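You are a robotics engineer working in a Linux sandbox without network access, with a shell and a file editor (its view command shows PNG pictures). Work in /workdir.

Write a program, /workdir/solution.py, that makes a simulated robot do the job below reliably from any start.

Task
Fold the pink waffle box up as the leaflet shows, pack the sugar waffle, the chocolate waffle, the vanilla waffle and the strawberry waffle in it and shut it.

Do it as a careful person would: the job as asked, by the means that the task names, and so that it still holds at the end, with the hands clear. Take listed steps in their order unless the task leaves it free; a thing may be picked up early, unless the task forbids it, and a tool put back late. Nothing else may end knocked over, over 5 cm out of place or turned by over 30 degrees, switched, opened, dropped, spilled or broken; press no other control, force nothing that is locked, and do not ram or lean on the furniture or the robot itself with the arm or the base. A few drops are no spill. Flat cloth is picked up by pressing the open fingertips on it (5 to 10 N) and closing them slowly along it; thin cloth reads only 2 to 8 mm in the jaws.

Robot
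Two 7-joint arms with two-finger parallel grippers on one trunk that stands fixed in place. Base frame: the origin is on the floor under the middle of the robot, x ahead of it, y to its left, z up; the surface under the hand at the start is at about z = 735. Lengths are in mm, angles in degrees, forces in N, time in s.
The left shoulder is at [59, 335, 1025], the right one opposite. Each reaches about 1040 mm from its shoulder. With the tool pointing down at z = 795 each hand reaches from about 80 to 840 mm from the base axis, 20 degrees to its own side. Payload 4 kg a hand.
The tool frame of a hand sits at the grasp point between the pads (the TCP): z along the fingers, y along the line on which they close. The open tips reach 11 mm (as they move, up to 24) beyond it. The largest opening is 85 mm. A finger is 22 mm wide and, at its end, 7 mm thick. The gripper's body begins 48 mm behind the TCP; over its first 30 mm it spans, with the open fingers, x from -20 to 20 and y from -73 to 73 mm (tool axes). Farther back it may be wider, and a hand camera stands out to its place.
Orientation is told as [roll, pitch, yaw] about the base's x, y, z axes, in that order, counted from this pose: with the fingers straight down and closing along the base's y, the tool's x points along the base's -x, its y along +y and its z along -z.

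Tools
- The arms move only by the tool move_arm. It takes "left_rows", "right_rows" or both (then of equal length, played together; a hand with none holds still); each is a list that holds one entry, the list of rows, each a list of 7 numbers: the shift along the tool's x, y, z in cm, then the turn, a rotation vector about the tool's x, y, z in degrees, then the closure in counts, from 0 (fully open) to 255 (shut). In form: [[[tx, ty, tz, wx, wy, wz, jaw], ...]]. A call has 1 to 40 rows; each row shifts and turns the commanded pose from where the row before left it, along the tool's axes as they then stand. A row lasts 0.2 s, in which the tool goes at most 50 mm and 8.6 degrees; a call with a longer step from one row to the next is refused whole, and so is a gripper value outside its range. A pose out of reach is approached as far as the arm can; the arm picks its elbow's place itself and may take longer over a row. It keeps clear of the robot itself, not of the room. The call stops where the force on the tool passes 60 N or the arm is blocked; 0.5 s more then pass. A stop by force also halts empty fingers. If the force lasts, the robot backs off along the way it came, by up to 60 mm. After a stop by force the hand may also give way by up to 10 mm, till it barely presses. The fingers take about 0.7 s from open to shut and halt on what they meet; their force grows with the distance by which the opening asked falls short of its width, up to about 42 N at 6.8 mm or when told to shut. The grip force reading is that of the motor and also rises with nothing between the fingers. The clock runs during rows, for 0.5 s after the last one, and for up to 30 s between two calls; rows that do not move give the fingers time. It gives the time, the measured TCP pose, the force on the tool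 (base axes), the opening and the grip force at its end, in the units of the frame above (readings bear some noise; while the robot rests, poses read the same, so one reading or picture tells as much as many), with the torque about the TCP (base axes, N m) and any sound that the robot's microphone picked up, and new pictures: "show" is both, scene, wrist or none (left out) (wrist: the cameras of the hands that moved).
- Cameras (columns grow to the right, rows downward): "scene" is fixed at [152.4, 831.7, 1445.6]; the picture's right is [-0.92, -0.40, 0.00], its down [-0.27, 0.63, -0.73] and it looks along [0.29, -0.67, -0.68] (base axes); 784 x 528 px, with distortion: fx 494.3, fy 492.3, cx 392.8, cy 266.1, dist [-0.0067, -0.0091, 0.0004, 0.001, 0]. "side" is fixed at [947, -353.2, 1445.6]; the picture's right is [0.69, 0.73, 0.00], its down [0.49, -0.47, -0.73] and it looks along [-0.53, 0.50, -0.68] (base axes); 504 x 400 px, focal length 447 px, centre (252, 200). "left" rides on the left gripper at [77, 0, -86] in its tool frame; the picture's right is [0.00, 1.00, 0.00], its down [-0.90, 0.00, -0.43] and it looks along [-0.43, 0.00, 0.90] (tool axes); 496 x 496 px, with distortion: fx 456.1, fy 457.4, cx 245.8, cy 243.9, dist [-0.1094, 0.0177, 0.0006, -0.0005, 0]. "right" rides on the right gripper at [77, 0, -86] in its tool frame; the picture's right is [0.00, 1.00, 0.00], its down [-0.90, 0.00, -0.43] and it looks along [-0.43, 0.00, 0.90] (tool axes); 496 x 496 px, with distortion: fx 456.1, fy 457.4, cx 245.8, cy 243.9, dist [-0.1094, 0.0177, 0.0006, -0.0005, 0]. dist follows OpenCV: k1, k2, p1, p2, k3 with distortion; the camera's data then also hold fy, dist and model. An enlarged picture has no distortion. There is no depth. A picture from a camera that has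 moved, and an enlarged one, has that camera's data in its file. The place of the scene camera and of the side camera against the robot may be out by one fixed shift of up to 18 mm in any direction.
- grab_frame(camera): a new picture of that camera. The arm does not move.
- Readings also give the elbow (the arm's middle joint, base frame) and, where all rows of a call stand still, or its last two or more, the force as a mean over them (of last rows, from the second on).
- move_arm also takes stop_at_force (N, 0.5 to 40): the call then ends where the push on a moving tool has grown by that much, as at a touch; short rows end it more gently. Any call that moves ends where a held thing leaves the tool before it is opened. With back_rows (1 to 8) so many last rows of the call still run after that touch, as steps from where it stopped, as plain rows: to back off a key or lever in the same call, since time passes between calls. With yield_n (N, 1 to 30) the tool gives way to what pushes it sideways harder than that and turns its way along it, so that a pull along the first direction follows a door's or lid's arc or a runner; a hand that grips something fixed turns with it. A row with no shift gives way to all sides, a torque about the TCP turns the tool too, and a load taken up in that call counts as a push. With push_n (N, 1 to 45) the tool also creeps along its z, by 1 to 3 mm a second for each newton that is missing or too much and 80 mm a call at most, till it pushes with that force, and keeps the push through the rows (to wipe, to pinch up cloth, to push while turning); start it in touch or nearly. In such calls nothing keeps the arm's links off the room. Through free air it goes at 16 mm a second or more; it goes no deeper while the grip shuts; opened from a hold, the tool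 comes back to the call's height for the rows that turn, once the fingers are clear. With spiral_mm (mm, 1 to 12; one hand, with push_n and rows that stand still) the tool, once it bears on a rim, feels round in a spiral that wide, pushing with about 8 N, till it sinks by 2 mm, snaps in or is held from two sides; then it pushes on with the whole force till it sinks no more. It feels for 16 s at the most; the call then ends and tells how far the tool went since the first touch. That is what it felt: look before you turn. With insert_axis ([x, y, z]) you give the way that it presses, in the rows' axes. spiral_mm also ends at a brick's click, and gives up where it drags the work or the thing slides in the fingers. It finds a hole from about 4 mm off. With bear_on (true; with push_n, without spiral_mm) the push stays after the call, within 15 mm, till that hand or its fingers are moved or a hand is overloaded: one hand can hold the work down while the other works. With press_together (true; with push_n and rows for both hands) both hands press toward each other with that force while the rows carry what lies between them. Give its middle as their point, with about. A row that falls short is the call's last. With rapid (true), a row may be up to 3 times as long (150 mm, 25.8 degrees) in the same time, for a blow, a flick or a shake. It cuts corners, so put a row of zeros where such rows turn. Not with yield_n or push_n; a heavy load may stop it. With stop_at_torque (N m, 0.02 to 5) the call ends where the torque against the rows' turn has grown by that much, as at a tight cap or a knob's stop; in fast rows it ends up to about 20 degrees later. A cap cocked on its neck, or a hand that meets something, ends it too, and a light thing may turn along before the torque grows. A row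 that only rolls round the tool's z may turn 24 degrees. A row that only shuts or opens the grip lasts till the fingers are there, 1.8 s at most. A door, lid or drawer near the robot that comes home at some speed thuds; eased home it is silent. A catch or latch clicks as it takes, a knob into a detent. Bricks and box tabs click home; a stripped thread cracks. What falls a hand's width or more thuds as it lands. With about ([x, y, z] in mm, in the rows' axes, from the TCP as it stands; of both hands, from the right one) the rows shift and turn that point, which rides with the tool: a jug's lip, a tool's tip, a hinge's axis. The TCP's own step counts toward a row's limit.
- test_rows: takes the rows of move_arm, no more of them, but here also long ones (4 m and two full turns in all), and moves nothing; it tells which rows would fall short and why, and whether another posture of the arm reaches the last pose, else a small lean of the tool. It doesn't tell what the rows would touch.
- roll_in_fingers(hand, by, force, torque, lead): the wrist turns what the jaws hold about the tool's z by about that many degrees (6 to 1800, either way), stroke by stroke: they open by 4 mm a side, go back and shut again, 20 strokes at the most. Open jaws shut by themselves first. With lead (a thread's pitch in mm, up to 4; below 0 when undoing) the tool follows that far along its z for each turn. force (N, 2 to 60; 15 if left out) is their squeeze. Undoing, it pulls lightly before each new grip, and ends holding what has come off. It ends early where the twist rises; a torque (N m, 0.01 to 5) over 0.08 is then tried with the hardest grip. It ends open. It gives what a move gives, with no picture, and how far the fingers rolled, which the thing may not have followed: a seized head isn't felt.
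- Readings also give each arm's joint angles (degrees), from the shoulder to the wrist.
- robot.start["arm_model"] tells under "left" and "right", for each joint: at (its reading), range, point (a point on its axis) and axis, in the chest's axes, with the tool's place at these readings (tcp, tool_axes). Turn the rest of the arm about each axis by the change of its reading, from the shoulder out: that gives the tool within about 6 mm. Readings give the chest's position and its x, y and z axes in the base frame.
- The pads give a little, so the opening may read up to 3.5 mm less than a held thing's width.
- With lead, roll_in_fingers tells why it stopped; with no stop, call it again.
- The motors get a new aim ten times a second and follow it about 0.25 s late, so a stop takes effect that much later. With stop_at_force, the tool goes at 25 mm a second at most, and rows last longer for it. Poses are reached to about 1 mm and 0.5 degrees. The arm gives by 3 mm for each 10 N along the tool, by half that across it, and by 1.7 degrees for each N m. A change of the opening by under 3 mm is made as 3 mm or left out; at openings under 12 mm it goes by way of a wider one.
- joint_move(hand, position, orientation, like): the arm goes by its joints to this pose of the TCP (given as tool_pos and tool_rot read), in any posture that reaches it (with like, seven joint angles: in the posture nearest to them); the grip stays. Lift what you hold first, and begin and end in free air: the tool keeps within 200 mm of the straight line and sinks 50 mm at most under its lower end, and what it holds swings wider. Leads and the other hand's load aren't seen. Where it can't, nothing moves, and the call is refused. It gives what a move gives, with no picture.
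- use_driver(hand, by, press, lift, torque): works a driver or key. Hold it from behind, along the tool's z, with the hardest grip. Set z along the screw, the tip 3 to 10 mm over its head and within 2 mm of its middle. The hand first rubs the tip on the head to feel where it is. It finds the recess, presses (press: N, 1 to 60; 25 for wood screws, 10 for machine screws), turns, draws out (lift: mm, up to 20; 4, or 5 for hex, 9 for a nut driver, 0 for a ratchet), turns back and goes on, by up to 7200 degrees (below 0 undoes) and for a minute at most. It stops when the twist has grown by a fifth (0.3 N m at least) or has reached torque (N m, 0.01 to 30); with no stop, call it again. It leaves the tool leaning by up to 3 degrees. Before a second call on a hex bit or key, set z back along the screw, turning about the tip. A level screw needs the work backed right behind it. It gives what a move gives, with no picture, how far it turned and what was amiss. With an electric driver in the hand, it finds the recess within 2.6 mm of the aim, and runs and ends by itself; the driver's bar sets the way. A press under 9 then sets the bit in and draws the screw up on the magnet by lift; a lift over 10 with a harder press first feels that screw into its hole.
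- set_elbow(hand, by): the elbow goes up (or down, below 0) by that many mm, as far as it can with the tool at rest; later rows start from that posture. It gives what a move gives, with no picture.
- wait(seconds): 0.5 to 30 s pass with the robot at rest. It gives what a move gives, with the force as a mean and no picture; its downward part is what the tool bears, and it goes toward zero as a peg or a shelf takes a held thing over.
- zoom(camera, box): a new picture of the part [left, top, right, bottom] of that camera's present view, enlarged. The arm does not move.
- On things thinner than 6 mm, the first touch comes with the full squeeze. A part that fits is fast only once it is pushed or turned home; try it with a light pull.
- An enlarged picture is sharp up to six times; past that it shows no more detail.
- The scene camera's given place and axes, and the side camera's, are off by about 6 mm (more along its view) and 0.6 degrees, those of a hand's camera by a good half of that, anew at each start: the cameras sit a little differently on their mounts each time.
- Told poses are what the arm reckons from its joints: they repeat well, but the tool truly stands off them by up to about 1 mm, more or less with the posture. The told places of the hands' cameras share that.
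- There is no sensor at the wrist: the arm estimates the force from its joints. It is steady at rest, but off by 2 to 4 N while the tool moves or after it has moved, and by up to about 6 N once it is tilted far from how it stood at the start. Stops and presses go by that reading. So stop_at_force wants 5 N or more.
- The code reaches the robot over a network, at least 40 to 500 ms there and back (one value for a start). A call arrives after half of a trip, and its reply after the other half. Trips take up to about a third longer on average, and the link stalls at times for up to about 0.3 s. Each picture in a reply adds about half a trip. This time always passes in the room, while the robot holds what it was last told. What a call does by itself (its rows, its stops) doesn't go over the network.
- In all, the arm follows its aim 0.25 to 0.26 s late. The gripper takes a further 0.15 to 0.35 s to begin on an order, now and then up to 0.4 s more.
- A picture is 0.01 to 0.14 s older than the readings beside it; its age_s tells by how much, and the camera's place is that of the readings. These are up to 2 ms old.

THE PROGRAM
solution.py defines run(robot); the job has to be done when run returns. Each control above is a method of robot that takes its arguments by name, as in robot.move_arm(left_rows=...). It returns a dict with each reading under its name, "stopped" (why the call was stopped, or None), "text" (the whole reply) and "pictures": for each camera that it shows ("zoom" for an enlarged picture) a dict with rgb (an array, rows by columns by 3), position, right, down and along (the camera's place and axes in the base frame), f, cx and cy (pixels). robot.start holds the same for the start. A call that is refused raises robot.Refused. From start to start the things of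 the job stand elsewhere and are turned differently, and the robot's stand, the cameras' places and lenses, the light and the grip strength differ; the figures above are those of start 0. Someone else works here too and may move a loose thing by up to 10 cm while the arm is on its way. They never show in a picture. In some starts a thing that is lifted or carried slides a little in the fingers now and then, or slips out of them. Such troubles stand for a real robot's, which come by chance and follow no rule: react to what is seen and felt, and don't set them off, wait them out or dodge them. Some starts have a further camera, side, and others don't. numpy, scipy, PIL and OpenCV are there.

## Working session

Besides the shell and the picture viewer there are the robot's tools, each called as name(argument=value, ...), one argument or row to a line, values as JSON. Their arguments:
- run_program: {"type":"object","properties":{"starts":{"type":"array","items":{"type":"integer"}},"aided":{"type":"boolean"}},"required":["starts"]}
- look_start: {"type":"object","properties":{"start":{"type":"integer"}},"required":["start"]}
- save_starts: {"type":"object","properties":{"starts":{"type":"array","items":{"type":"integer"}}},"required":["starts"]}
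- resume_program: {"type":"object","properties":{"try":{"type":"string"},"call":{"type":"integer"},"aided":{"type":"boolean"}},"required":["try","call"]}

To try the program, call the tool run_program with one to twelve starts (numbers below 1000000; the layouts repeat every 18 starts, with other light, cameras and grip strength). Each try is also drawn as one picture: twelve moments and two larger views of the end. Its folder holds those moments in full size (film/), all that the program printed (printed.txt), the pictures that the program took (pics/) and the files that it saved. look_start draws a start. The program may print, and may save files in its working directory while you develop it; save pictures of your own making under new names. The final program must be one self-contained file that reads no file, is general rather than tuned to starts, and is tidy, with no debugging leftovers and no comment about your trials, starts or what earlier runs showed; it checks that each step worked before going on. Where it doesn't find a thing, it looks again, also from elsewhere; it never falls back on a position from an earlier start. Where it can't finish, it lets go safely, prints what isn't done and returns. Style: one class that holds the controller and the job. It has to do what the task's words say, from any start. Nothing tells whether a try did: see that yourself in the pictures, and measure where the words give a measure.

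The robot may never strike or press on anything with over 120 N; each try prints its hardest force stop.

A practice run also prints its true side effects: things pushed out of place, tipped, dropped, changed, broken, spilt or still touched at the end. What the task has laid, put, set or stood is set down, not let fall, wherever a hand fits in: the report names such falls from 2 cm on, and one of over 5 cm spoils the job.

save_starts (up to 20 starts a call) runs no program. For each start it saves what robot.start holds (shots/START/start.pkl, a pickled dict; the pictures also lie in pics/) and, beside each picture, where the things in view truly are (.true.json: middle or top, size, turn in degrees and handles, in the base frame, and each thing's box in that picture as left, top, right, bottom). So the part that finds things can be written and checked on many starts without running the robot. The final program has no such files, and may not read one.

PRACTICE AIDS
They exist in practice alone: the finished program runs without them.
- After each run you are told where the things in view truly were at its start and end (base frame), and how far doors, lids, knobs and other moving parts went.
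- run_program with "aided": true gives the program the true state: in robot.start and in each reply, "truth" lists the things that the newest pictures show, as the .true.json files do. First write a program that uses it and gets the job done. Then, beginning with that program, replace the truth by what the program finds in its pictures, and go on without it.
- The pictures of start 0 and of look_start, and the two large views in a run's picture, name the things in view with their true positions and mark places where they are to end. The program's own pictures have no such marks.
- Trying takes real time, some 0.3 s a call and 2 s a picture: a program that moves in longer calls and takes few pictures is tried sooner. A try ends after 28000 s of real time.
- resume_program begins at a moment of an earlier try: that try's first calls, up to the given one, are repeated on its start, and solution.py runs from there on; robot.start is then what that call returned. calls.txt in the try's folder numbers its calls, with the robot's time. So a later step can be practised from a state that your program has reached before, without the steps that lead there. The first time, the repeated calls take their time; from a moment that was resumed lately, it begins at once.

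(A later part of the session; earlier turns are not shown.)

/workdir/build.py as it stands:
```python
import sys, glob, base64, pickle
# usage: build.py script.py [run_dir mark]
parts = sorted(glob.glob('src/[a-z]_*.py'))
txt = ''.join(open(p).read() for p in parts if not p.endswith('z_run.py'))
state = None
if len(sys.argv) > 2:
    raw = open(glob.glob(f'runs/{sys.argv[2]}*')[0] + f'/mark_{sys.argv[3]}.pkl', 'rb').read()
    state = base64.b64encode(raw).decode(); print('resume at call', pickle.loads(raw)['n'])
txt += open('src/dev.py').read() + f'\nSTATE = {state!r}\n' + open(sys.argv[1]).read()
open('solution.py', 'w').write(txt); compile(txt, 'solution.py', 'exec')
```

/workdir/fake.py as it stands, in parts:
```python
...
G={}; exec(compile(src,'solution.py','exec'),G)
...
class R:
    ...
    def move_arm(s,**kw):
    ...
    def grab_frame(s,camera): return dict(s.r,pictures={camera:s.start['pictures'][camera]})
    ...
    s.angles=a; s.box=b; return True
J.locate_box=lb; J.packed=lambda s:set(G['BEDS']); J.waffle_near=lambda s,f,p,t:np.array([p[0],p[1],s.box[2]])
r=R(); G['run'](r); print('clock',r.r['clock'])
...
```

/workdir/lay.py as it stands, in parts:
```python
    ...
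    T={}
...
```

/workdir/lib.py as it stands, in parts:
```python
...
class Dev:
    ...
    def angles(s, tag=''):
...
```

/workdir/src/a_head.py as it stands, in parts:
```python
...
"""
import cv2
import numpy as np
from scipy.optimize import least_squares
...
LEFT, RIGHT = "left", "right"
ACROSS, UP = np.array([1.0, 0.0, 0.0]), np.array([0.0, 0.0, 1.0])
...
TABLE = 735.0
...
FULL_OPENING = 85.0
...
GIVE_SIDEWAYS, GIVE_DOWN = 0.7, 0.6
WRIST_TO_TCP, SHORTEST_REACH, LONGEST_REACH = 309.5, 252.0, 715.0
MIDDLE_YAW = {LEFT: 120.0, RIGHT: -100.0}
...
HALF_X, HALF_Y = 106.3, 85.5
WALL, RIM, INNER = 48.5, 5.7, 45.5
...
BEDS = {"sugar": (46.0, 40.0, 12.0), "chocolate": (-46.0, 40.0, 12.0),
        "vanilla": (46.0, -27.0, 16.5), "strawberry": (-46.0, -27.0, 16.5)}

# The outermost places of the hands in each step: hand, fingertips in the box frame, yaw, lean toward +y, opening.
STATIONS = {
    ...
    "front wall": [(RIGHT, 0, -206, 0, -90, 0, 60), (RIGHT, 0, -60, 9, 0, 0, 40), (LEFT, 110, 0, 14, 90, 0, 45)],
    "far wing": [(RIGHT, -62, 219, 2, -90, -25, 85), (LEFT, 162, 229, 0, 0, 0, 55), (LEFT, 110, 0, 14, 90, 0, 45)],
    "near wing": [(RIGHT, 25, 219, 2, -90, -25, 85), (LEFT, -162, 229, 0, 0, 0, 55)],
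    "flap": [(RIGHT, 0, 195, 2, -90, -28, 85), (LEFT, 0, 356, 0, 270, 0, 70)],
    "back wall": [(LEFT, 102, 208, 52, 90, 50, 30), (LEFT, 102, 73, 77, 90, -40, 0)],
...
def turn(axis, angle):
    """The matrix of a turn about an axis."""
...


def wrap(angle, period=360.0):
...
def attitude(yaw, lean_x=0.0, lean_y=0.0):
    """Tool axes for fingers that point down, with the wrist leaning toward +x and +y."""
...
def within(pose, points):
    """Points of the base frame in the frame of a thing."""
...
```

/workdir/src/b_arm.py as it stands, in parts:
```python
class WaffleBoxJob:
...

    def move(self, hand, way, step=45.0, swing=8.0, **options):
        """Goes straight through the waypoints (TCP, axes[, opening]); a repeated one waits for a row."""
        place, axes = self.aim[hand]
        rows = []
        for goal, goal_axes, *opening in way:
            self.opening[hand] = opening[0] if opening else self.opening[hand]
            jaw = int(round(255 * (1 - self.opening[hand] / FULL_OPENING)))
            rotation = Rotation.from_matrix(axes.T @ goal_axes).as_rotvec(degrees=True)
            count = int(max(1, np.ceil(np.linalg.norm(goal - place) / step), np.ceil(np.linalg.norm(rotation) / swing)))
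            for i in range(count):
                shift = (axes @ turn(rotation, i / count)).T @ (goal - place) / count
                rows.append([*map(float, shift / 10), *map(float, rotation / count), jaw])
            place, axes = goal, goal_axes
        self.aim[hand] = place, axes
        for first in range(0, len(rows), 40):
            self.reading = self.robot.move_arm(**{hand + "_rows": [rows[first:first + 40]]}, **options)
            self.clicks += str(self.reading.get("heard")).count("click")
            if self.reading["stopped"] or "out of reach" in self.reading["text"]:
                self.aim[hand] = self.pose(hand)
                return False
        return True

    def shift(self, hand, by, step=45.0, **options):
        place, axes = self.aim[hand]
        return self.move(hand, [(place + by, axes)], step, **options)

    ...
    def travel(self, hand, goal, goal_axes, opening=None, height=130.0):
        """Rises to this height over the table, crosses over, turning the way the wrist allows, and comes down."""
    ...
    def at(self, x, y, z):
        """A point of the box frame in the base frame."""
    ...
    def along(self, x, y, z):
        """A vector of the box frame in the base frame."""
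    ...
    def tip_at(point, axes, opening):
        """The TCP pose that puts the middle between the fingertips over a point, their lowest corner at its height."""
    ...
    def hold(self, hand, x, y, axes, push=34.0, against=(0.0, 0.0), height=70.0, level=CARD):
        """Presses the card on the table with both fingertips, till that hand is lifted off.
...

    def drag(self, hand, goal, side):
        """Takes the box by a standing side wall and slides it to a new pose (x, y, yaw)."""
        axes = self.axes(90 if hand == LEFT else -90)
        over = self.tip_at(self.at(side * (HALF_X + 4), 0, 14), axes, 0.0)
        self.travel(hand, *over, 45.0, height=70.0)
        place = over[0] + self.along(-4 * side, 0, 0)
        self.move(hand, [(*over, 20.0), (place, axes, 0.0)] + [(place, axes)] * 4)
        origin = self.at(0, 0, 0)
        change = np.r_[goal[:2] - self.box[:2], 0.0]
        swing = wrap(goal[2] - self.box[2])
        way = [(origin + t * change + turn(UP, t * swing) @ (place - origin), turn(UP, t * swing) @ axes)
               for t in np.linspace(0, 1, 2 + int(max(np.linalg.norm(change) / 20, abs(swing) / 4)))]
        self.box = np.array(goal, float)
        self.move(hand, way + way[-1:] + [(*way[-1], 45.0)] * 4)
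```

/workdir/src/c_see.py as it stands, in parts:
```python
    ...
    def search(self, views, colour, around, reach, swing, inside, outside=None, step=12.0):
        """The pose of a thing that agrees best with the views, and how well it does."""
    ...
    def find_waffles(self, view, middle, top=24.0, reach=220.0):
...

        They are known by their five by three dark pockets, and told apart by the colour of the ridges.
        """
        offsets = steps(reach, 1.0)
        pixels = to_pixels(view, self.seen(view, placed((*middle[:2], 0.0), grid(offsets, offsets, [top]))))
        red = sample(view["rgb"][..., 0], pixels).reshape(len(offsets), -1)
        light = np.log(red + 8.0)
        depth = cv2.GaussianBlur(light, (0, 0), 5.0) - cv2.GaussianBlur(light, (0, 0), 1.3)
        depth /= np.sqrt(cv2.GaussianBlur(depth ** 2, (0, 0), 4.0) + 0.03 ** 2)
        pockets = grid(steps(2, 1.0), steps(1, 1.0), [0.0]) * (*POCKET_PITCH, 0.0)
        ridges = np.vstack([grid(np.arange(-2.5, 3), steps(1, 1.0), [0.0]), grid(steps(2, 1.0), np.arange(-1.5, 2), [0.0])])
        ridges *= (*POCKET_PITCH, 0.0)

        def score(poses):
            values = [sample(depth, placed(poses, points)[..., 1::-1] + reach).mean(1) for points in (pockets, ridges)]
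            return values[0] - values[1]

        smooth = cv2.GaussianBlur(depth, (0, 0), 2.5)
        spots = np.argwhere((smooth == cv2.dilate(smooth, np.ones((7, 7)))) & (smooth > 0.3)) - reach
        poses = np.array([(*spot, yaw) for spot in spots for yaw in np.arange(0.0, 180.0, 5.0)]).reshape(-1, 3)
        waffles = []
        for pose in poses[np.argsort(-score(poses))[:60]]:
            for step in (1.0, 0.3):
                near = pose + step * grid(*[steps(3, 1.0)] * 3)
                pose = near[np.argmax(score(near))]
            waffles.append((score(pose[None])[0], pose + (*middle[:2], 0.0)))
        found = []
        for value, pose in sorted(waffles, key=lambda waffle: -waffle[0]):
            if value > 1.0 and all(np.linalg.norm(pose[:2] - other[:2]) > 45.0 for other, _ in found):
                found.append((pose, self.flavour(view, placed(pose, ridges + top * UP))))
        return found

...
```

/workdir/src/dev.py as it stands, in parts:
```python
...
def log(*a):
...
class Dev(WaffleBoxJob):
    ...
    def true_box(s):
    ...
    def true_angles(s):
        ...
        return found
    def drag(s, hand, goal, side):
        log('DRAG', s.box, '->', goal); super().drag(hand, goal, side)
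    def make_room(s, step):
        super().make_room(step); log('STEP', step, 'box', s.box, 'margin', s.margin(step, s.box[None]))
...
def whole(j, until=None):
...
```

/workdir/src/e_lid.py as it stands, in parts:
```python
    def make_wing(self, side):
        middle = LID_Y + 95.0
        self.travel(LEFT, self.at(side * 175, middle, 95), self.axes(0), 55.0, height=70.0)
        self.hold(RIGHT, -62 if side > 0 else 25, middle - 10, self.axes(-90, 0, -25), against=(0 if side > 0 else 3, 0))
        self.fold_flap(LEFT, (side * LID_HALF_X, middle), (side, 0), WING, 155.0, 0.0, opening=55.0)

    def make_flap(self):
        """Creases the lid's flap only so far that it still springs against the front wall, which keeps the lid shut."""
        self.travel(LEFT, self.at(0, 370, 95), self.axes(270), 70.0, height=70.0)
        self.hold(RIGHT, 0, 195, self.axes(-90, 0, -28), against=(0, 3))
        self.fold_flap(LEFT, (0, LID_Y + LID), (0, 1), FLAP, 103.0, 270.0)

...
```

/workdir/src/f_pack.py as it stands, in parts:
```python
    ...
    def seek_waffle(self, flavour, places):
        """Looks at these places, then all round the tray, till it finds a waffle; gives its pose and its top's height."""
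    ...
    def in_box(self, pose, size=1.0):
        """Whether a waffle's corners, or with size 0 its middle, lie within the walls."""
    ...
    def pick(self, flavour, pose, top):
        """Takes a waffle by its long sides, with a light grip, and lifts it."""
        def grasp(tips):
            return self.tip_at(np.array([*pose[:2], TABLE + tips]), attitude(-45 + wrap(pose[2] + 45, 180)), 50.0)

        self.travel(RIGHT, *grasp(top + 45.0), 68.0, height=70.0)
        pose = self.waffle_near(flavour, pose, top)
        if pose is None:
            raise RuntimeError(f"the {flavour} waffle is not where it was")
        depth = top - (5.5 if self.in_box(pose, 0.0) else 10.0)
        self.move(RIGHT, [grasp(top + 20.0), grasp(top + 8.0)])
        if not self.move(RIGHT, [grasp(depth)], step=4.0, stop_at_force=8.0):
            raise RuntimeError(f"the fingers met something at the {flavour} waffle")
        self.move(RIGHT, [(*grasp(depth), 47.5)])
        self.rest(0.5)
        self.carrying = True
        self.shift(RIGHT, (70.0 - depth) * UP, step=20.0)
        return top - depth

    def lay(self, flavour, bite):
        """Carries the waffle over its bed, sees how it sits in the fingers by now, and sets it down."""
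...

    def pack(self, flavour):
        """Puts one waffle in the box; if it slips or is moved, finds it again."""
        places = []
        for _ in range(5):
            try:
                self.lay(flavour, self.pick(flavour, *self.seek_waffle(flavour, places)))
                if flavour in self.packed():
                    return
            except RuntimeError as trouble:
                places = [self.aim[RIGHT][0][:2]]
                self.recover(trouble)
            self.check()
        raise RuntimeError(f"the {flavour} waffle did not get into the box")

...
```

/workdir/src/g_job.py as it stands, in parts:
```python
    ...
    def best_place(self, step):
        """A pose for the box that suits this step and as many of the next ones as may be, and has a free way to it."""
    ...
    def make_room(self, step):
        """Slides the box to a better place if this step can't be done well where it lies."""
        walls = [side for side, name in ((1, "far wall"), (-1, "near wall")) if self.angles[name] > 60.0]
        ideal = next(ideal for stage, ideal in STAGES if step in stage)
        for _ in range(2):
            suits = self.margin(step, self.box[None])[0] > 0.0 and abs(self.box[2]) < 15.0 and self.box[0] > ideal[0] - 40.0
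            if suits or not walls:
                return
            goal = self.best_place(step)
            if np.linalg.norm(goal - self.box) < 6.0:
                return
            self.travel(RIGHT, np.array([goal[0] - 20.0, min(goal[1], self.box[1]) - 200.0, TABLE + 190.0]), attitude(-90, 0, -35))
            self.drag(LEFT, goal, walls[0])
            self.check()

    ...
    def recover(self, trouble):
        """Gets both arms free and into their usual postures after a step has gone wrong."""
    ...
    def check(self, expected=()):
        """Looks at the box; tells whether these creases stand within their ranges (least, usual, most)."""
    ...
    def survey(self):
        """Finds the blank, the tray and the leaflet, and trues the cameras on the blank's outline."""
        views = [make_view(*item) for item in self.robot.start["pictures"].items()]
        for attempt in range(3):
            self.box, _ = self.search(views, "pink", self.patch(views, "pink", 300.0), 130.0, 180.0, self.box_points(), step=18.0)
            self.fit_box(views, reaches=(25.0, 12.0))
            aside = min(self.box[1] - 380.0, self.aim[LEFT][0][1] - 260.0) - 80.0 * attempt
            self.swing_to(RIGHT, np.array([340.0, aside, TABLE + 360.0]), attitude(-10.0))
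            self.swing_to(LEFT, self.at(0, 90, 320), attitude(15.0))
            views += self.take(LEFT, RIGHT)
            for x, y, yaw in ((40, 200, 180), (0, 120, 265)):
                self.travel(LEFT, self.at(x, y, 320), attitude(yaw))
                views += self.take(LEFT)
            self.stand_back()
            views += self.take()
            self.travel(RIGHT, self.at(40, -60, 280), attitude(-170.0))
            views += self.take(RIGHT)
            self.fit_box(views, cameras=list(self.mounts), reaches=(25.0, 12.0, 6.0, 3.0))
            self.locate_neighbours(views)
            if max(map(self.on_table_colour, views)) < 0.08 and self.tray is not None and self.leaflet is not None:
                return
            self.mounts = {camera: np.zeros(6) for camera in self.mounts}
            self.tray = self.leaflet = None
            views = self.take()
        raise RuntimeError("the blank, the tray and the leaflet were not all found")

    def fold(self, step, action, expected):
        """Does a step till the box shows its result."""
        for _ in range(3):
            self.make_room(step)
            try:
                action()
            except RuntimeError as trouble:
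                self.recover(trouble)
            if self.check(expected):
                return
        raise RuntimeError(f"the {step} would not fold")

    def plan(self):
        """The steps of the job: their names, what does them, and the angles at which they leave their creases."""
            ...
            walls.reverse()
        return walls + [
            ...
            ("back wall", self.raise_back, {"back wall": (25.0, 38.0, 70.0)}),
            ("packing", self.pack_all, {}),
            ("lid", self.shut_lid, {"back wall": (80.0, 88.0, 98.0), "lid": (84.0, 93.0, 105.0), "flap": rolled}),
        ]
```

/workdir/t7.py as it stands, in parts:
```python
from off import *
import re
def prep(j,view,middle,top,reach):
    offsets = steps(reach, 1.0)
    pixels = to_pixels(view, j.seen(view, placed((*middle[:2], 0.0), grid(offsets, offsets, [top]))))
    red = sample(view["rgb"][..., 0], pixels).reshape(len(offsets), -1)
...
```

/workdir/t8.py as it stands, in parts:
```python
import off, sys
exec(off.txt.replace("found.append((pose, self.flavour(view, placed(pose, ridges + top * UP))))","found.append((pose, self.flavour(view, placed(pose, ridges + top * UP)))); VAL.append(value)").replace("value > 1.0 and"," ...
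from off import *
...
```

View /workdir/view/a.png

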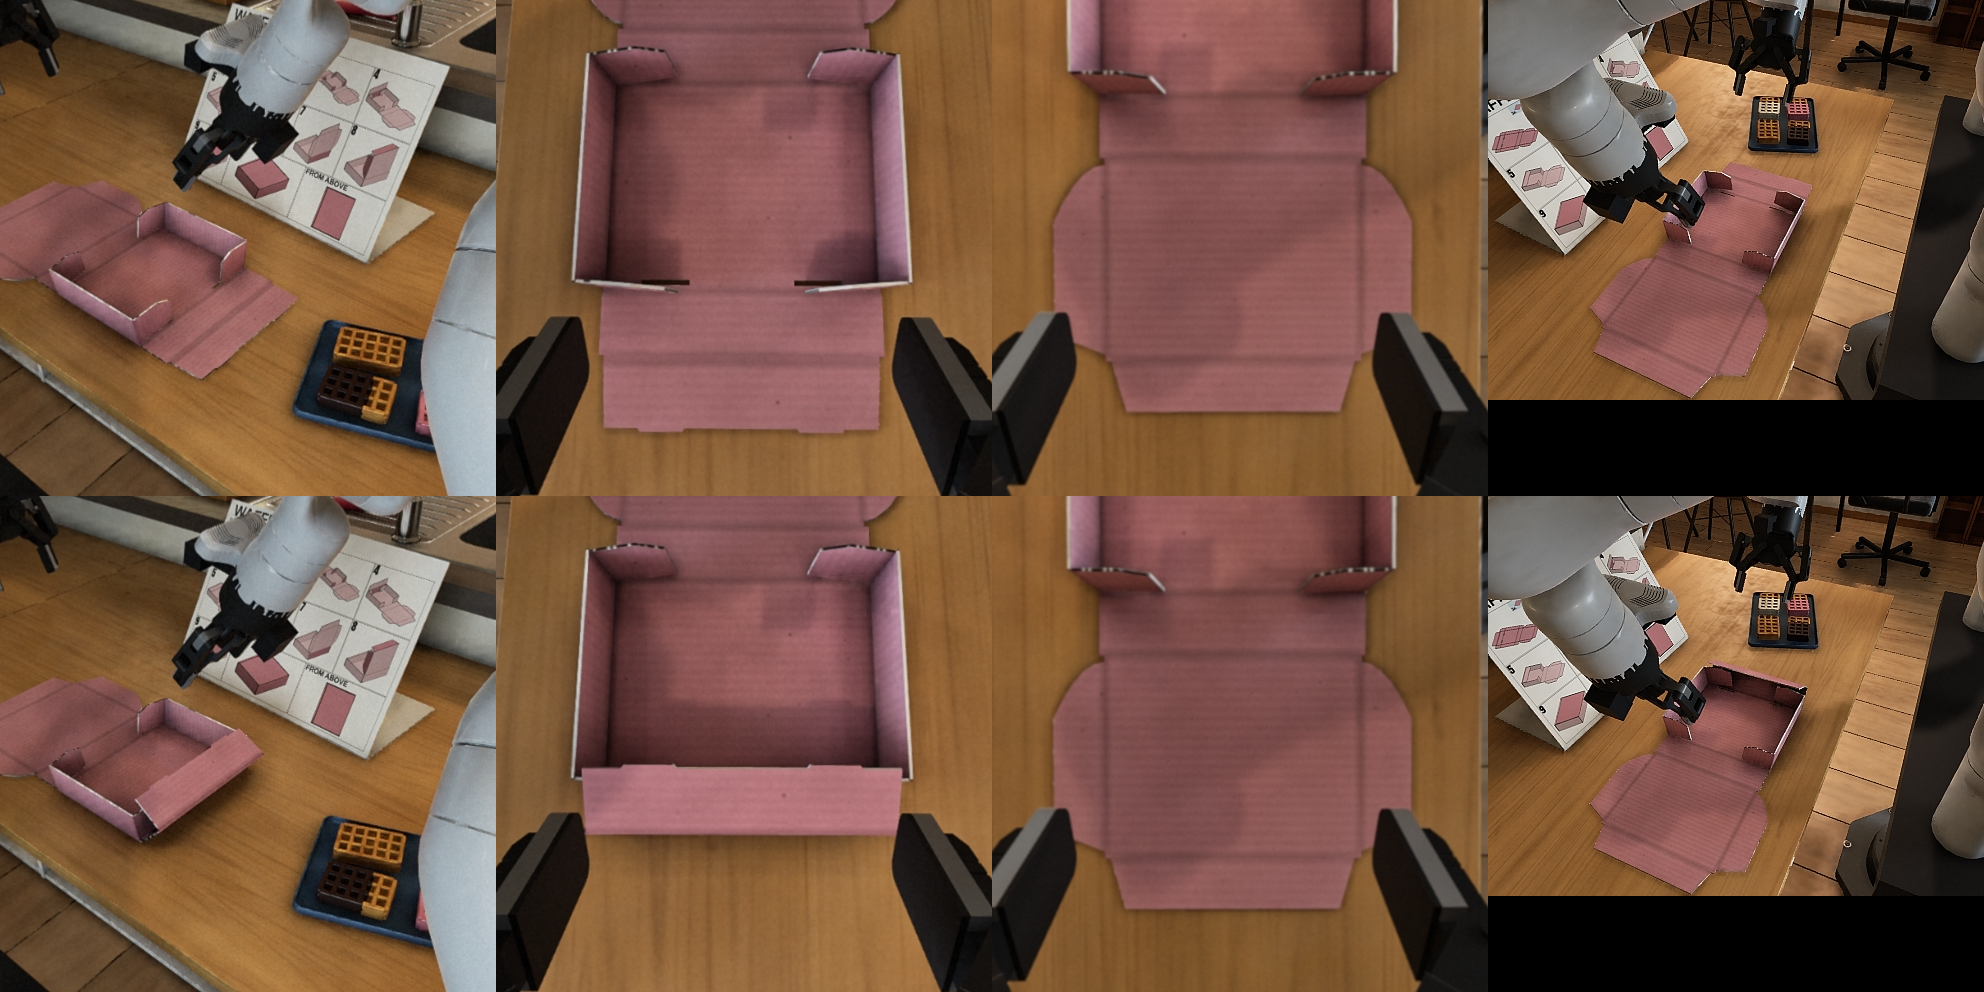

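```bash
cd /workdir; python3 - <<'E'
p='src/c_see.py'; s=open(p).read()
s=s.replace('''        depth /= np.sqrt(cv2.GaussianBlur(depth ** 2, (0, 0), 4.0) + 0.03 ** 2)
''','''        contrast = np.sqrt(cv2.GaussianBlur(depth ** 2, (0, 0), 4.0) + 0.03 ** 2)
        depth = cv2.GaussianBlur(np.tanh(2.0 * depth / contrast), (0, 0), 1.0)
''')
s=s.replace('''        poses = np.array([(*spot, yaw) for spot in spots for yaw in np.arange(0.0, 180.0, 5.0)]).reshape(-1, 3)
        waffles = []
        for pose in poses[np.argsort(-score(poses))[:60]]:
''','''        poses = np.array([(*spot, yaw) for spot in spots for yaw in np.arange(0.0, 180.0, 4.0)]).reshape(-1, 3)
        waffles = []
        for pose in poses[np.argsort(-score(poses))[:200]]:
''')
s=s.replace("if value > 1.0 and all(","if value > 0.95 and all(")
open(p,'w').write(s)

p='src/a_head.py'; s=open(p).read()
s=s.replace("import cv2\n","import re\n\nimport cv2\n")
s=s.replace("309.5, 252.0, 715.0","309.5, 252.0, 700.0")
s=s.replace("(RIGHT, -62, 219, 2, -90, -25, 85)","(RIGHT, -62, 219, 2, -90, -36, 85)").replace("(RIGHT, 25, 219, 2, -90, -25, 85)","(RIGHT, 25, 219, 2, -90, -36, 85)").replace("(RIGHT, 0, 195, 2, -90, -28, 85)","(RIGHT, 0, 195, 2, -90, -36, 85)")
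open(p,'w').write(s)

p='src/e_lid.py'; s=open(p).read()
s=s.replace("middle - 10, self.axes(-90, 0, -25)","middle - 10, self.axes(-90, 0, -36)").replace("self.hold(RIGHT, 0, 195, self.axes(-90, 0, -28)","self.hold(RIGHT, 0, 195, self.axes(-90, 0, -36)")
open(p,'w').write(s)

p='src/b_arm.py'; s=open(p).read()
a=s.index('    def move(self'); b=s.index('    def shift(self')
s=s[:a]+'''    def move(self, hand, way, step=45.0, **options):
        """Goes straight through the waypoints (TCP, axes[, opening]); a repeated one waits for a row.

        Tells whether the hand got to the end. Card that slides off the fingers stops a call, but not the move.
        """
        place, axes = self.aim[hand]
        poses, rows = [], []
        for goal, goal_axes, *opening in way:
            self.opening[hand] = opening[0] if opening else self.opening[hand]
            jaw = int(round(255 * (1 - self.opening[hand] / FULL_OPENING)))
            rotation = Rotation.from_matrix(axes.T @ goal_axes).as_rotvec(degrees=True)
            count = int(max(1, np.ceil(np.linalg.norm(goal - place) / step), np.ceil(np.linalg.norm(rotation) / 8.0)))
            shift, rotation = (goal - place) / count, rotation / count
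            for _ in range(count):
                rows.append([*map(float, axes.T @ shift / 10), *map(float, rotation), jaw])
                place, axes = place + shift, axes @ turn(rotation, 1.0)
                poses.append((place, axes, self.opening[hand]))
        self.aim[hand] = place, axes
        for first in range(0, len(rows), 40):
            self.reading = self.robot.move_arm(**{hand + "_rows": [rows[first:first + 40]]}, **options)
            self.clicks += str(self.reading.get("heard")).count("click")
            if self.reading["stopped"] or "out of reach" in self.reading["text"]:
                self.aim[hand] = self.pose(hand)
                slid = re.search(r"row (\\d+).*held thing", self.reading["stopped"] or "")
                if self.carrying or not slid:
                    return False
                return self.move(hand, poses[first + int(slid[1]):] or poses[-1:], step, **options)
        return True

'''+s[b:]
a=s.index('    def drag(self'); 
s=s[:a]+'''    def drag(self, wall, goal):
        """Takes the box by a standing wall and slides it to a new pose (x, y, yaw)."""
        hand, x, y, yaw, tips = HANDLES[wall]
        axes = self.axes(yaw)
        place = self.tip_at(self.at(x, y, tips), axes, 0.0)[0]
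        over = place + 4.0 * self.along(*np.sign([x, y]), 0.0)
        self.travel(hand, over, axes, 45.0, height=70.0)
        self.move(hand, [(over, axes, 20.0), (place, axes, 0.0)] + [(place, axes)] * 4)
        origin = self.at(0, 0, 0)
        change = np.r_[goal[:2] - self.box[:2], 0.0]
        swing = wrap(goal[2] - self.box[2])
        way = [(origin + t * change + turn(UP, t * swing) @ (place - origin), turn(UP, t * swing) @ axes)
               for t in np.linspace(0, 1, 2 + int(max(np.linalg.norm(change) / 20, abs(swing) / 4)))]
        self.box = np.array(goal, float)
        self.move(hand, way + way[-1:] + [(*way[-1], 45.0)] * 4)
'''
open(p,'w').write(s)

p='src/a_head.py'; s=open(p).read()
s=s.replace('''# The outermost places of the hands''','''# Where the box is taken to slide it: hand, place in the box frame, yaw, and the fingertips' height.
HANDLES = {"far wall": (LEFT, HALF_X, 0.0, 90.0, 14.0), "near wall": (LEFT, -HALF_X, 0.0, 90.0, 14.0),
           "front wall": (RIGHT, 0.0, RIM / 2 - HALF_Y, 0.0, 26.0)}

# The outermost places of the hands''')
open(p,'w').write(s)

p='src/g_job.py'; s=open(p).read()
s=s.replace('''        walls = [side for side, name in ((1, "far wall"), (-1, "near wall")) if self.angles[name] > 60.0]
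''','''        walls = ["front wall"] if self.angles["back wall"] > 20.0 else [wall for wall in HANDLES if self.angles[wall] > 60.0]
''')
s=s.replace('''            self.travel(RIGHT, np.array([goal[0] - 20.0, min(goal[1], self.box[1]) - 200.0, TABLE + 190.0]), attitude(-90, 0, -35))
            self.drag(LEFT, goal, walls[0])
''','''            if HANDLES[walls[0]][0] == LEFT:
                self.travel(RIGHT, np.array([goal[0] - 20.0, min(goal[1], self.box[1]) - 200.0, TABLE + 190.0]), attitude(-90, 0, -35))
            self.drag(walls[0], goal)
''')
s=s.replace('''            self.travel(RIGHT, self.at(40, -60, 280), attitude(-170.0))
''','''            self.travel(RIGHT, self.at(0, -100, 260), attitude(-170.0, 0.0, -20.0))
''')
s=s.replace('''                action()
            except RuntimeError as trouble:
                self.recover(trouble)
            if self.check(expected):
                return
''','''                action()
                if self.check(expected):
                    return
            except RuntimeError as trouble:
                self.recover(trouble)
                if self.check(expected) and expected:
                    return
''')
open(p,'w').write(s)

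p='src/f_pack.py'; s=open(p).read()
s=s.replace('''        self.travel(RIGHT, *grasp(top + 45.0), 68.0, height=70.0)
''','''        self.travel(RIGHT, *grasp(top + 45.0), 62.0 if self.in_box(pose, 0.0) else 68.0, height=70.0)
''')
a=s.index('    def pack(self'); 
s=s[:a]+'''    def pack(self):
        """Packs the waffles one by one; one that slips or is moved is looked for again."""
        packed, places = self.packed(), []
        for _ in range(10):
            flavour = next((flavour for flavour in BEDS if flavour not in packed), None)
            if flavour is None:
                return
            try:
                self.lay(flavour, self.pick(flavour, *self.seek_waffle(flavour, places)))
                places = []
            except RuntimeError as trouble:
                places = [self.aim[RIGHT][0][:2]]
                self.recover(trouble)
                self.check()
            packed = self.packed()
        raise RuntimeError(f"the {flavour} waffle did not get into the box")
'''
open(p,'w').write(s)
p='src/g_job.py'; s=open(p).read()
s=s.replace("self.pack_all","self.pack")
open(p,'w').write(s)

p='src/dev.py'; s=open(p).read()
s=s.replace('''    def drag(s, hand, goal, side):
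        log('DRAG', s.box, '->', goal); super().drag(hand, goal, side)
''','''    def drag(s, wall, goal):
        log('DRAG', wall, s.box, '->', goal); super().drag(wall, goal)
    def peek(s):
        for c in ('scene', 'side'):
            if c in s.mounts: s.robot.grab_frame(camera=c)
        t = s.true_box(); A = s.true_angles()
        if t is not None: log('     PEEK', np.r_[within(s.box, np.r_[t[:2], TABLE])[:2], t[2] - s.box[2]], {k: A[k] for k in ('back wall', 'lid', 'flap', 'far wing', 'near wing', 'far back ear', 'near back ear') if k in A})
    def move(s, *a, **k):
        ok = super().move(*a, **k)
        if s.now in s.peeks and s.inlid: s.peek()
        return ok
    peeks = (); inlid = False
    def shut_lid(s):
        s.inlid = True; super().shut_lid(); s.inlid = False
''')
open(p,'w').write(s)
p='fake.py'; s=open(p).read()
s=s.replace("J.packed=lambda s:set(G['BEDS']);","J.packed=lambda s:(s.__dict__.setdefault('np',[]).append(0),set(list(G['BEDS'])[:len(s.np)-1]))[1];")
open(p,'w').write(s)
E
cat > exp.py <<'E'
def script(j):
    j.peeks = ('lid',)
    whole(j)
E
sed -i 's/value > 1.0 and","value > 0.6/value > 0.95 and","value > 0.6/' t8.py; python3 t8.py 031_start14 031_start4; cat t4.py; python3 build.py exp.py; python3 fake.py 9
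```

```text
start14/shot_0240.pkl 24.0 h341 str 1.89  van 1.88  sug 1.83  cho 1.76  van 1.17 [20.3 43.7  1.3] str 1.12 [17.3 44.7 -2.7] 0.3s
start14/shot_0242.pkl 24.0 h176 sug 1.86  van 1.65 [ 6.4 13.1 -0.3] cho 1.34  0.3s
start14/shot_0253.pkl 80.0 h178 sug 1.63  0.3s
start14/shot_0270.pkl 24.0 h342 sug 1.87  sug 0.94 [45.1 -0.8  0.9] cho 0.80 [ 30.7 125.3 -61.3] str! 0.73 [126.4 121.6  53.7] sug 0.72 [ 72.8 -57.7 -89.7] cho! 0.69 [ -23.  -128.7    0. ] str! 0.62 [-153.6   94.3  -45. ] 0.3s
start14/shot_0272.pkl 24.0 h174 sug 1.78  str! 0.75 [46.6 -3.  -3.3] cho! 0.72 [ 76.9 -79.7 -26.6] str! 0.68 [-47.4  -0.3  -4.1] 0.3s
start14/shot_0283.pkl 75.0 h178 sug 1.61  0.2s
start14/shot_0300.pkl 24.0 h342 sug 1.87  str! 1.02 [-46.   -0.2  -3.7] cho 0.80 [ 61.3 125.8 -65. ] str! 0.75 [ 36.  -31.8 -81.3] cho 0.72 [ 14.3 124.2 -60.4] cho! 0.70 [  17.7 -129.2    0.3] str! 0.65 [43.3 60.5 41.3] str! 0.63 [126.6 118.2 -35.4] str! 0.62 [-126.7   49.8   12.4] str! 0.61 [-139.   -61.2  -40.3] 0.3s
start4/shot_0257.pkl 24.0 h340 str 1.90  van 1.89  sug 1.84  cho 1.77  van 1.19 [47.1 11.   0.4] 0.3s
start4/shot_0259.pkl 24.0 h175 sug 1.77  cho 1.33  cho! 0.89 [-45.9 -17.4 -89.3] 0.3s
start4/shot_0270.pkl 80.0 h177 sug 1.61  str! 0.71 [-49.3   7.2  -7. ] 0.3s
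start4/shot_0287.pkl 24.0 h341 sug 1.89  str! 0.98 [30.7 49.2 44.7] str! 0.84 [-46.2   1.9  -0.1] cho! 0.80 [ -80.9 -123.2   -0.1] cho! 0.72 [ -13.  -126.9    1.4] str! 0.72 [ 32.1 -33.9 -85. ] sug 0.72 [ 65.4 -82.2 -87.7] str! 0.67 [125.4 117.8 -43.6] 0.3s
start4/shot_0289.pkl 24.0 h174 sug 1.85  van! 0.86 [107.9  28.5 -41. ] str! 0.85 [-48.4   3.2   0.4] cho! 0.84 [102.9 -77.2 -41.4] van! 0.78 [105.6 -20.4 -41.3] cho! 0.69 [62.5 64.2 31.6] 0.3s
start4/shot_0307.pkl 24.0 h342 sug 1.89  str! 0.84 [32.5 68.8 -1. ] cho! 0.78 [ -50.4 -124.9    1.4] sug 0.74 [ 67.5 -62.5 -88.3] str! 0.65 [ -99.2 -108.1    4.6] str! 0.65 [-44.1  43.2  46. ] van! 0.62 [140.2 124.2  87.3] 0.3s
start4/shot_0309.pkl 24.0 h176 sug 1.85  van! 0.88 [ 94.7  17.8 -43.3] str! 0.85 [-47.6   2.1   0.3] van! 0.82 [104.4 -28.2 -42.3] 0.3s
from off import *
from lay import truth
import time,sys
for k in range(18):
    j=job(k); T=truth(k); t0=time.time()
    V=[make_view(n,p) for n,p in j.robot.start['pictures'].items()]
    j.box,sc=j.search(V,'pink',j.patch(V,'pink',300.),130.,180.,j.box_points(),step=18.)
    j.fit_box(V,cameras=list(j.mounts),reaches=(25,12,6,3)); j.locate_neighbours(V)
    if j.tray is None: t=T['waffle tray']; j.tray=np.array(t['centre'][:2]+[t['yaw']])
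    out=f'{k} {np.round(j.box).astype(int)}'
    for step,_,exp in j.plan()+[('packing',0,{}),('lid',0,{})]:
        ideal = next(ideal for stage, ideal in STAGES if step in stage)
        m=j.margin(step,j.box[None])[0]
        if not(m>0 and abs(j.box[2])<15 and j.box[0]>ideal[0]-40) and max(j.angles['far wall'],j.angles['near wall'])>60:
            j.box=j.best_place(step); out+=f' ->{np.round(j.box).astype(int)}'; m=j.margin(step,j.box[None])[0]
        out+=f' {"".join(w[0] for w in step.split())}:{m:.0f}'
        j.angles.update({c:u for c,(_,u,_) in exp.items()})
    print(out,f'{time.time()-t0:.0f}s')
ALL DONE, clicks 0
clock 549.8999999999997
   57 make_wall/fold_flap/catch_edge/travel
   60 make_wall/fold_flap/catch_edge
    2 make_wall/fold_flap
   44 check/stand_back/lift_off
   27 check/stand_back/travel
   17 make_ears/fold_ear/travel
    8 make_ears/fold_ear
   32 make_front/raise_front
   26 make_front/roll_front
   57 make_front/lock_front/travel
   57 make_front/lock_front
   54 make_front/lock_front/shift
   51 make_wing/fold_flap/catch_edge
    5 make_wing/fold_flap
   64 make_flap/fold_flap/catch_edge
   17 make_flap/fold_flap
   27 raise_back
   67 shut_lid/shut_lid
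   68 shut_lid/shut_lid/lift_off
```

```bash
cd /workdir; sed -i 's/+ 0.03 \*\* 2)/+ 0.07 ** 2)/; s/other\[:2\]) > 45.0/other[:2]) > 52.0/; s/if value > 0.95 and all(/if value > 1.15 and all(/' src/c_see.py; sed -i 's/value > 0.95 and","value > 0.6/value > 1.15 and","value > 0.75/' t8.py; python3 t8.py 031_ | cut -c1-200; sed -i "s/j.plan()+\[('packing',0,{}),('lid',0,{})\]/j.plan()/" t4.py; python3 t4.py
```

```text
start14/shot_0240.pkl 24.0 h341 str 1.88  van 1.87  sug 1.82  cho 1.75  0.3s
start14/shot_0242.pkl 24.0 h176 sug 1.85  van 1.64 [ 6.4 13.1 -0.3] cho 1.35  0.3s
start14/shot_0253.pkl 80.0 h178 sug 1.62  0.3s
start14/shot_0270.pkl 24.0 h342 sug 1.86  str! 0.78 [11.2 51.3 45.6] 0.3s
start14/shot_0272.pkl 24.0 h174 sug 1.77  0.3s
start14/shot_0283.pkl 75.0 h178 sug 1.60  0.3s
start14/shot_0300.pkl 24.0 h342 sug 1.86  0.3s
start17/shot_0242.pkl 24.0 h342 str 1.92  van 1.91  sug 1.85  cho 1.83  0.3s
start17/shot_0244.pkl 24.0 h176 sug 1.81 [-0.2 -2.8  0. ] cho 1.47 [ 0.1 -2.5  0. ] 0.3s
start17/shot_0255.pkl 80.0 h178 sug 1.60  0.3s
start17/shot_0272.pkl 24.0 h342 sug 1.84  str! 0.87 [10.8 50.3 44.3] 0.3s
start17/shot_0274.pkl 24.0 h175 sug 1.76 [-0.6 -2.6  0.4] 0.3s
start17/shot_0292.pkl 24.0 h341 sug 1.82  str! 0.84 [ 8.7 52.  45. ] cho! 0.83 [91.6 78.7 32. ] 0.3s
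start17/shot_0294.pkl 24.0 h175 sug 1.76  0.3s
start4/shot_0257.pkl 24.0 h340 str 1.89  van 1.88  sug 1.83  cho 1.77  0.3s
start4/shot_0259.pkl 24.0 h175 sug 1.76  cho 1.33  0.3s
start4/shot_0270.pkl 80.0 h177 sug 1.61  0.3s
start4/shot_0287.pkl 24.0 h341 sug 1.88  str! 0.94 [30.1 49.2 44.7] cho! 0.76 [ -80.  -123.2    0.1] 0.3s
start4/shot_0289.pkl 24.0 h174 sug 1.84  van! 0.84 [107.9  28.5 -41. ] van! 0.77 [104.5 -45.4  43.9] 0.3s
start4/shot_0307.pkl 24.0 h342 sug 1.89  str! 0.76 [11.6 51.8 46.3] 0.3s
start4/shot_0309.pkl 24.0 h176 sug 1.84  van! 0.84 [104.1 -33.2 -41.7] 0.3s
start9/shot_0347.pkl 24.0 h341 str 1.91  van 1.90  sug 1.85  cho 1.83 [-1.8 -2.7  0.7] 0.3s
start9/shot_0349.pkl 24.0 h176 sug 1.80 [ 0.7 -2.7  0.6] cho 1.39 [ 0.3 -2.7  1.3] 0.3s
start9/shot_0360.pkl 79.0 h177 sug 1.63  0.2s
start9/shot_0377.pkl 24.0 h343 sug 1.88  str! 0.86 [12.4 51.1 44.3] cho! 0.77 [82.1 44.7 40.4] 0.3s
start9/shot_0379.pkl 24.0 h176 sug 1.83  0.2s
start9/shot_0397.pkl 24.0 h342 sug 1.88  cho! 0.80 [ 81.9  50.7 -47.6] 0.3s
start9/shot_0399.pkl 24.0 h175 sug 1.83  0.3s
0 [412 253 -14] fw:50 ->[488 236  -3] nw:19 be:22 fe:26 fw:20 ->[488 114   0] fw:20 nw:18 f:27 bw:27 p:16 l:27 6s
1 [384 153  -6] fw:23 ->[464 180   0] nw:26 be:19 fe:19 fw:24 fw:21 nw:3 f:38 bw:73 ->[476  50   0] p:21 l:21 4s
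2 [402 231   9] fw:59 ->[480 220   0] nw:21 be:35 fe:29 fw:36 fw:12 ->[488  74   0] nw:20 f:22 bw:22 p:22 l:22 5s
3 [450 353   9] fw:39 ->[484 260   0] nw:6 be:38 fe:6 fw:7 ->[464 138  -6] fw:20 nw:19 f:20 bw:20 p:18 l:20 6s
4 [417  68  -7] fw:31 ->[460 172  -3] nw:20 be:19 fe:22 fw:37 fw:5 nw:10 f:47 bw:58 ->[480  50   0] p:50 l:50 4s
5 [346 256  -7] fw:70 ->[460 204   0] nw:12 be:11 fe:22 fw:15 fw:32 ->[488  90   0] nw:20 f:29 bw:23 p:29 l:29 5s
6 [450 194 -23] fw:17 ->[480 244   0] nw:11 be:35 fe:15 fw:12 ->[464 130  -6] fw:24 nw:21 f:24 bw:24 p:22 l:24 6s
7 [415 228   9] fw:76 ->[480 204   0] nw:20 be:20 fe:20 fw:20 ->[480  42   0] fw:16 nw:17 f:23 bw:19 p:23 l:23 6s
8 [412 235 -18] fw:34 ->[492 236  -3] nw:21 be:41 fe:22 fw:19 ->[484 106  -3] fw:21 nw:21 f:21 bw:21 p:21 l:21 5s
9 [387 278  -5] fw:63 ->[472 188   0] nw:16 be:7 fe:14 fw:7 fw:2 ->[492  98   0] nw:22 f:22 bw:22 p:22 l:22 5s
10 [436 231  28] fw:21 ->[480 252   0] nw:9 be:37 fe:11 fw:11 ->[472 130  -3] fw:14 nw:14 f:14 bw:14 p:14 l:14 6s
11 [401 111  18] fw:49 ->[460 172  -3] nw:19 be:19 fe:20 fw:43 fw:43 nw:9 f:49 bw:77 ->[480  50   0] p:47 l:47 4s
12 [395 216 -14] fw:33 ->[484 228   0] nw:21 be:38 fe:21 fw:19 fw:3 ->[492  98   0] nw:21 f:22 bw:22 p:22 l:22 5s
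13 [425 205  12] fw:6 ->[492 244  -3] nw:21 be:31 fe:18 fw:21 ->[472 130  -3] fw:16 nw:16 f:16 bw:16 p:16 l:16 6s
14 [422 201 -26] fw:10 ->[472 220   3] nw:18 be:20 fe:22 fw:19 fw:19 ->[492  90   0] nw:21 f:21 bw:21 p:21 l:21 5s
15 [423  68  -7] fw:19 ->[484 220   0] nw:20 be:34 fe:26 fw:46 fw:10 ->[492  58   0] nw:21 f:87 bw:24 p:53 l:87 5s
16 [453 187 -34] fw:36 ->[480 220   0] nw:20 be:33 fe:29 fw:48 fw:12 ->[492  66   0] nw:23 f:25 bw:25 p:25 l:25 6s
17 [365 153 -17] fw:24 ->[460 132   9] nw:33 be:18 fe:23 fw:20 fw:3 ->[476  34   0] nw:15 f:28 bw:13 p:28 l:28 6s
```

```bash
cd /workdir; python3 - <<'E'
p='src/g_job.py'; s=open(p).read()
a=s.index('        for _ in range(2):\n            suits'); b=s.index('            if HANDLES[walls[0]]')
s=s[:a]+'''        for _ in range(2 if walls else 0):
            margin = self.margin(step, self.box[None])[0]
            askew = abs(self.box[2]) > 15.0 or self.box[0] < ideal[0] - 40.0
            if margin > 10.0 and not askew:
                return
            goal = self.best_place(step)
            if margin > self.margin(step, goal[None])[0] - 6.0 and not askew:
                return
'''+s[b:]
open(p,'w').write(s)
E
python3 build.py exp.py; python3 fake.py 9 | head -3
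```

```text
ALL DONE, clicks 0
clock 589.6999999999995
   57 make_wall/fold_flap/catch_edge/travel
```

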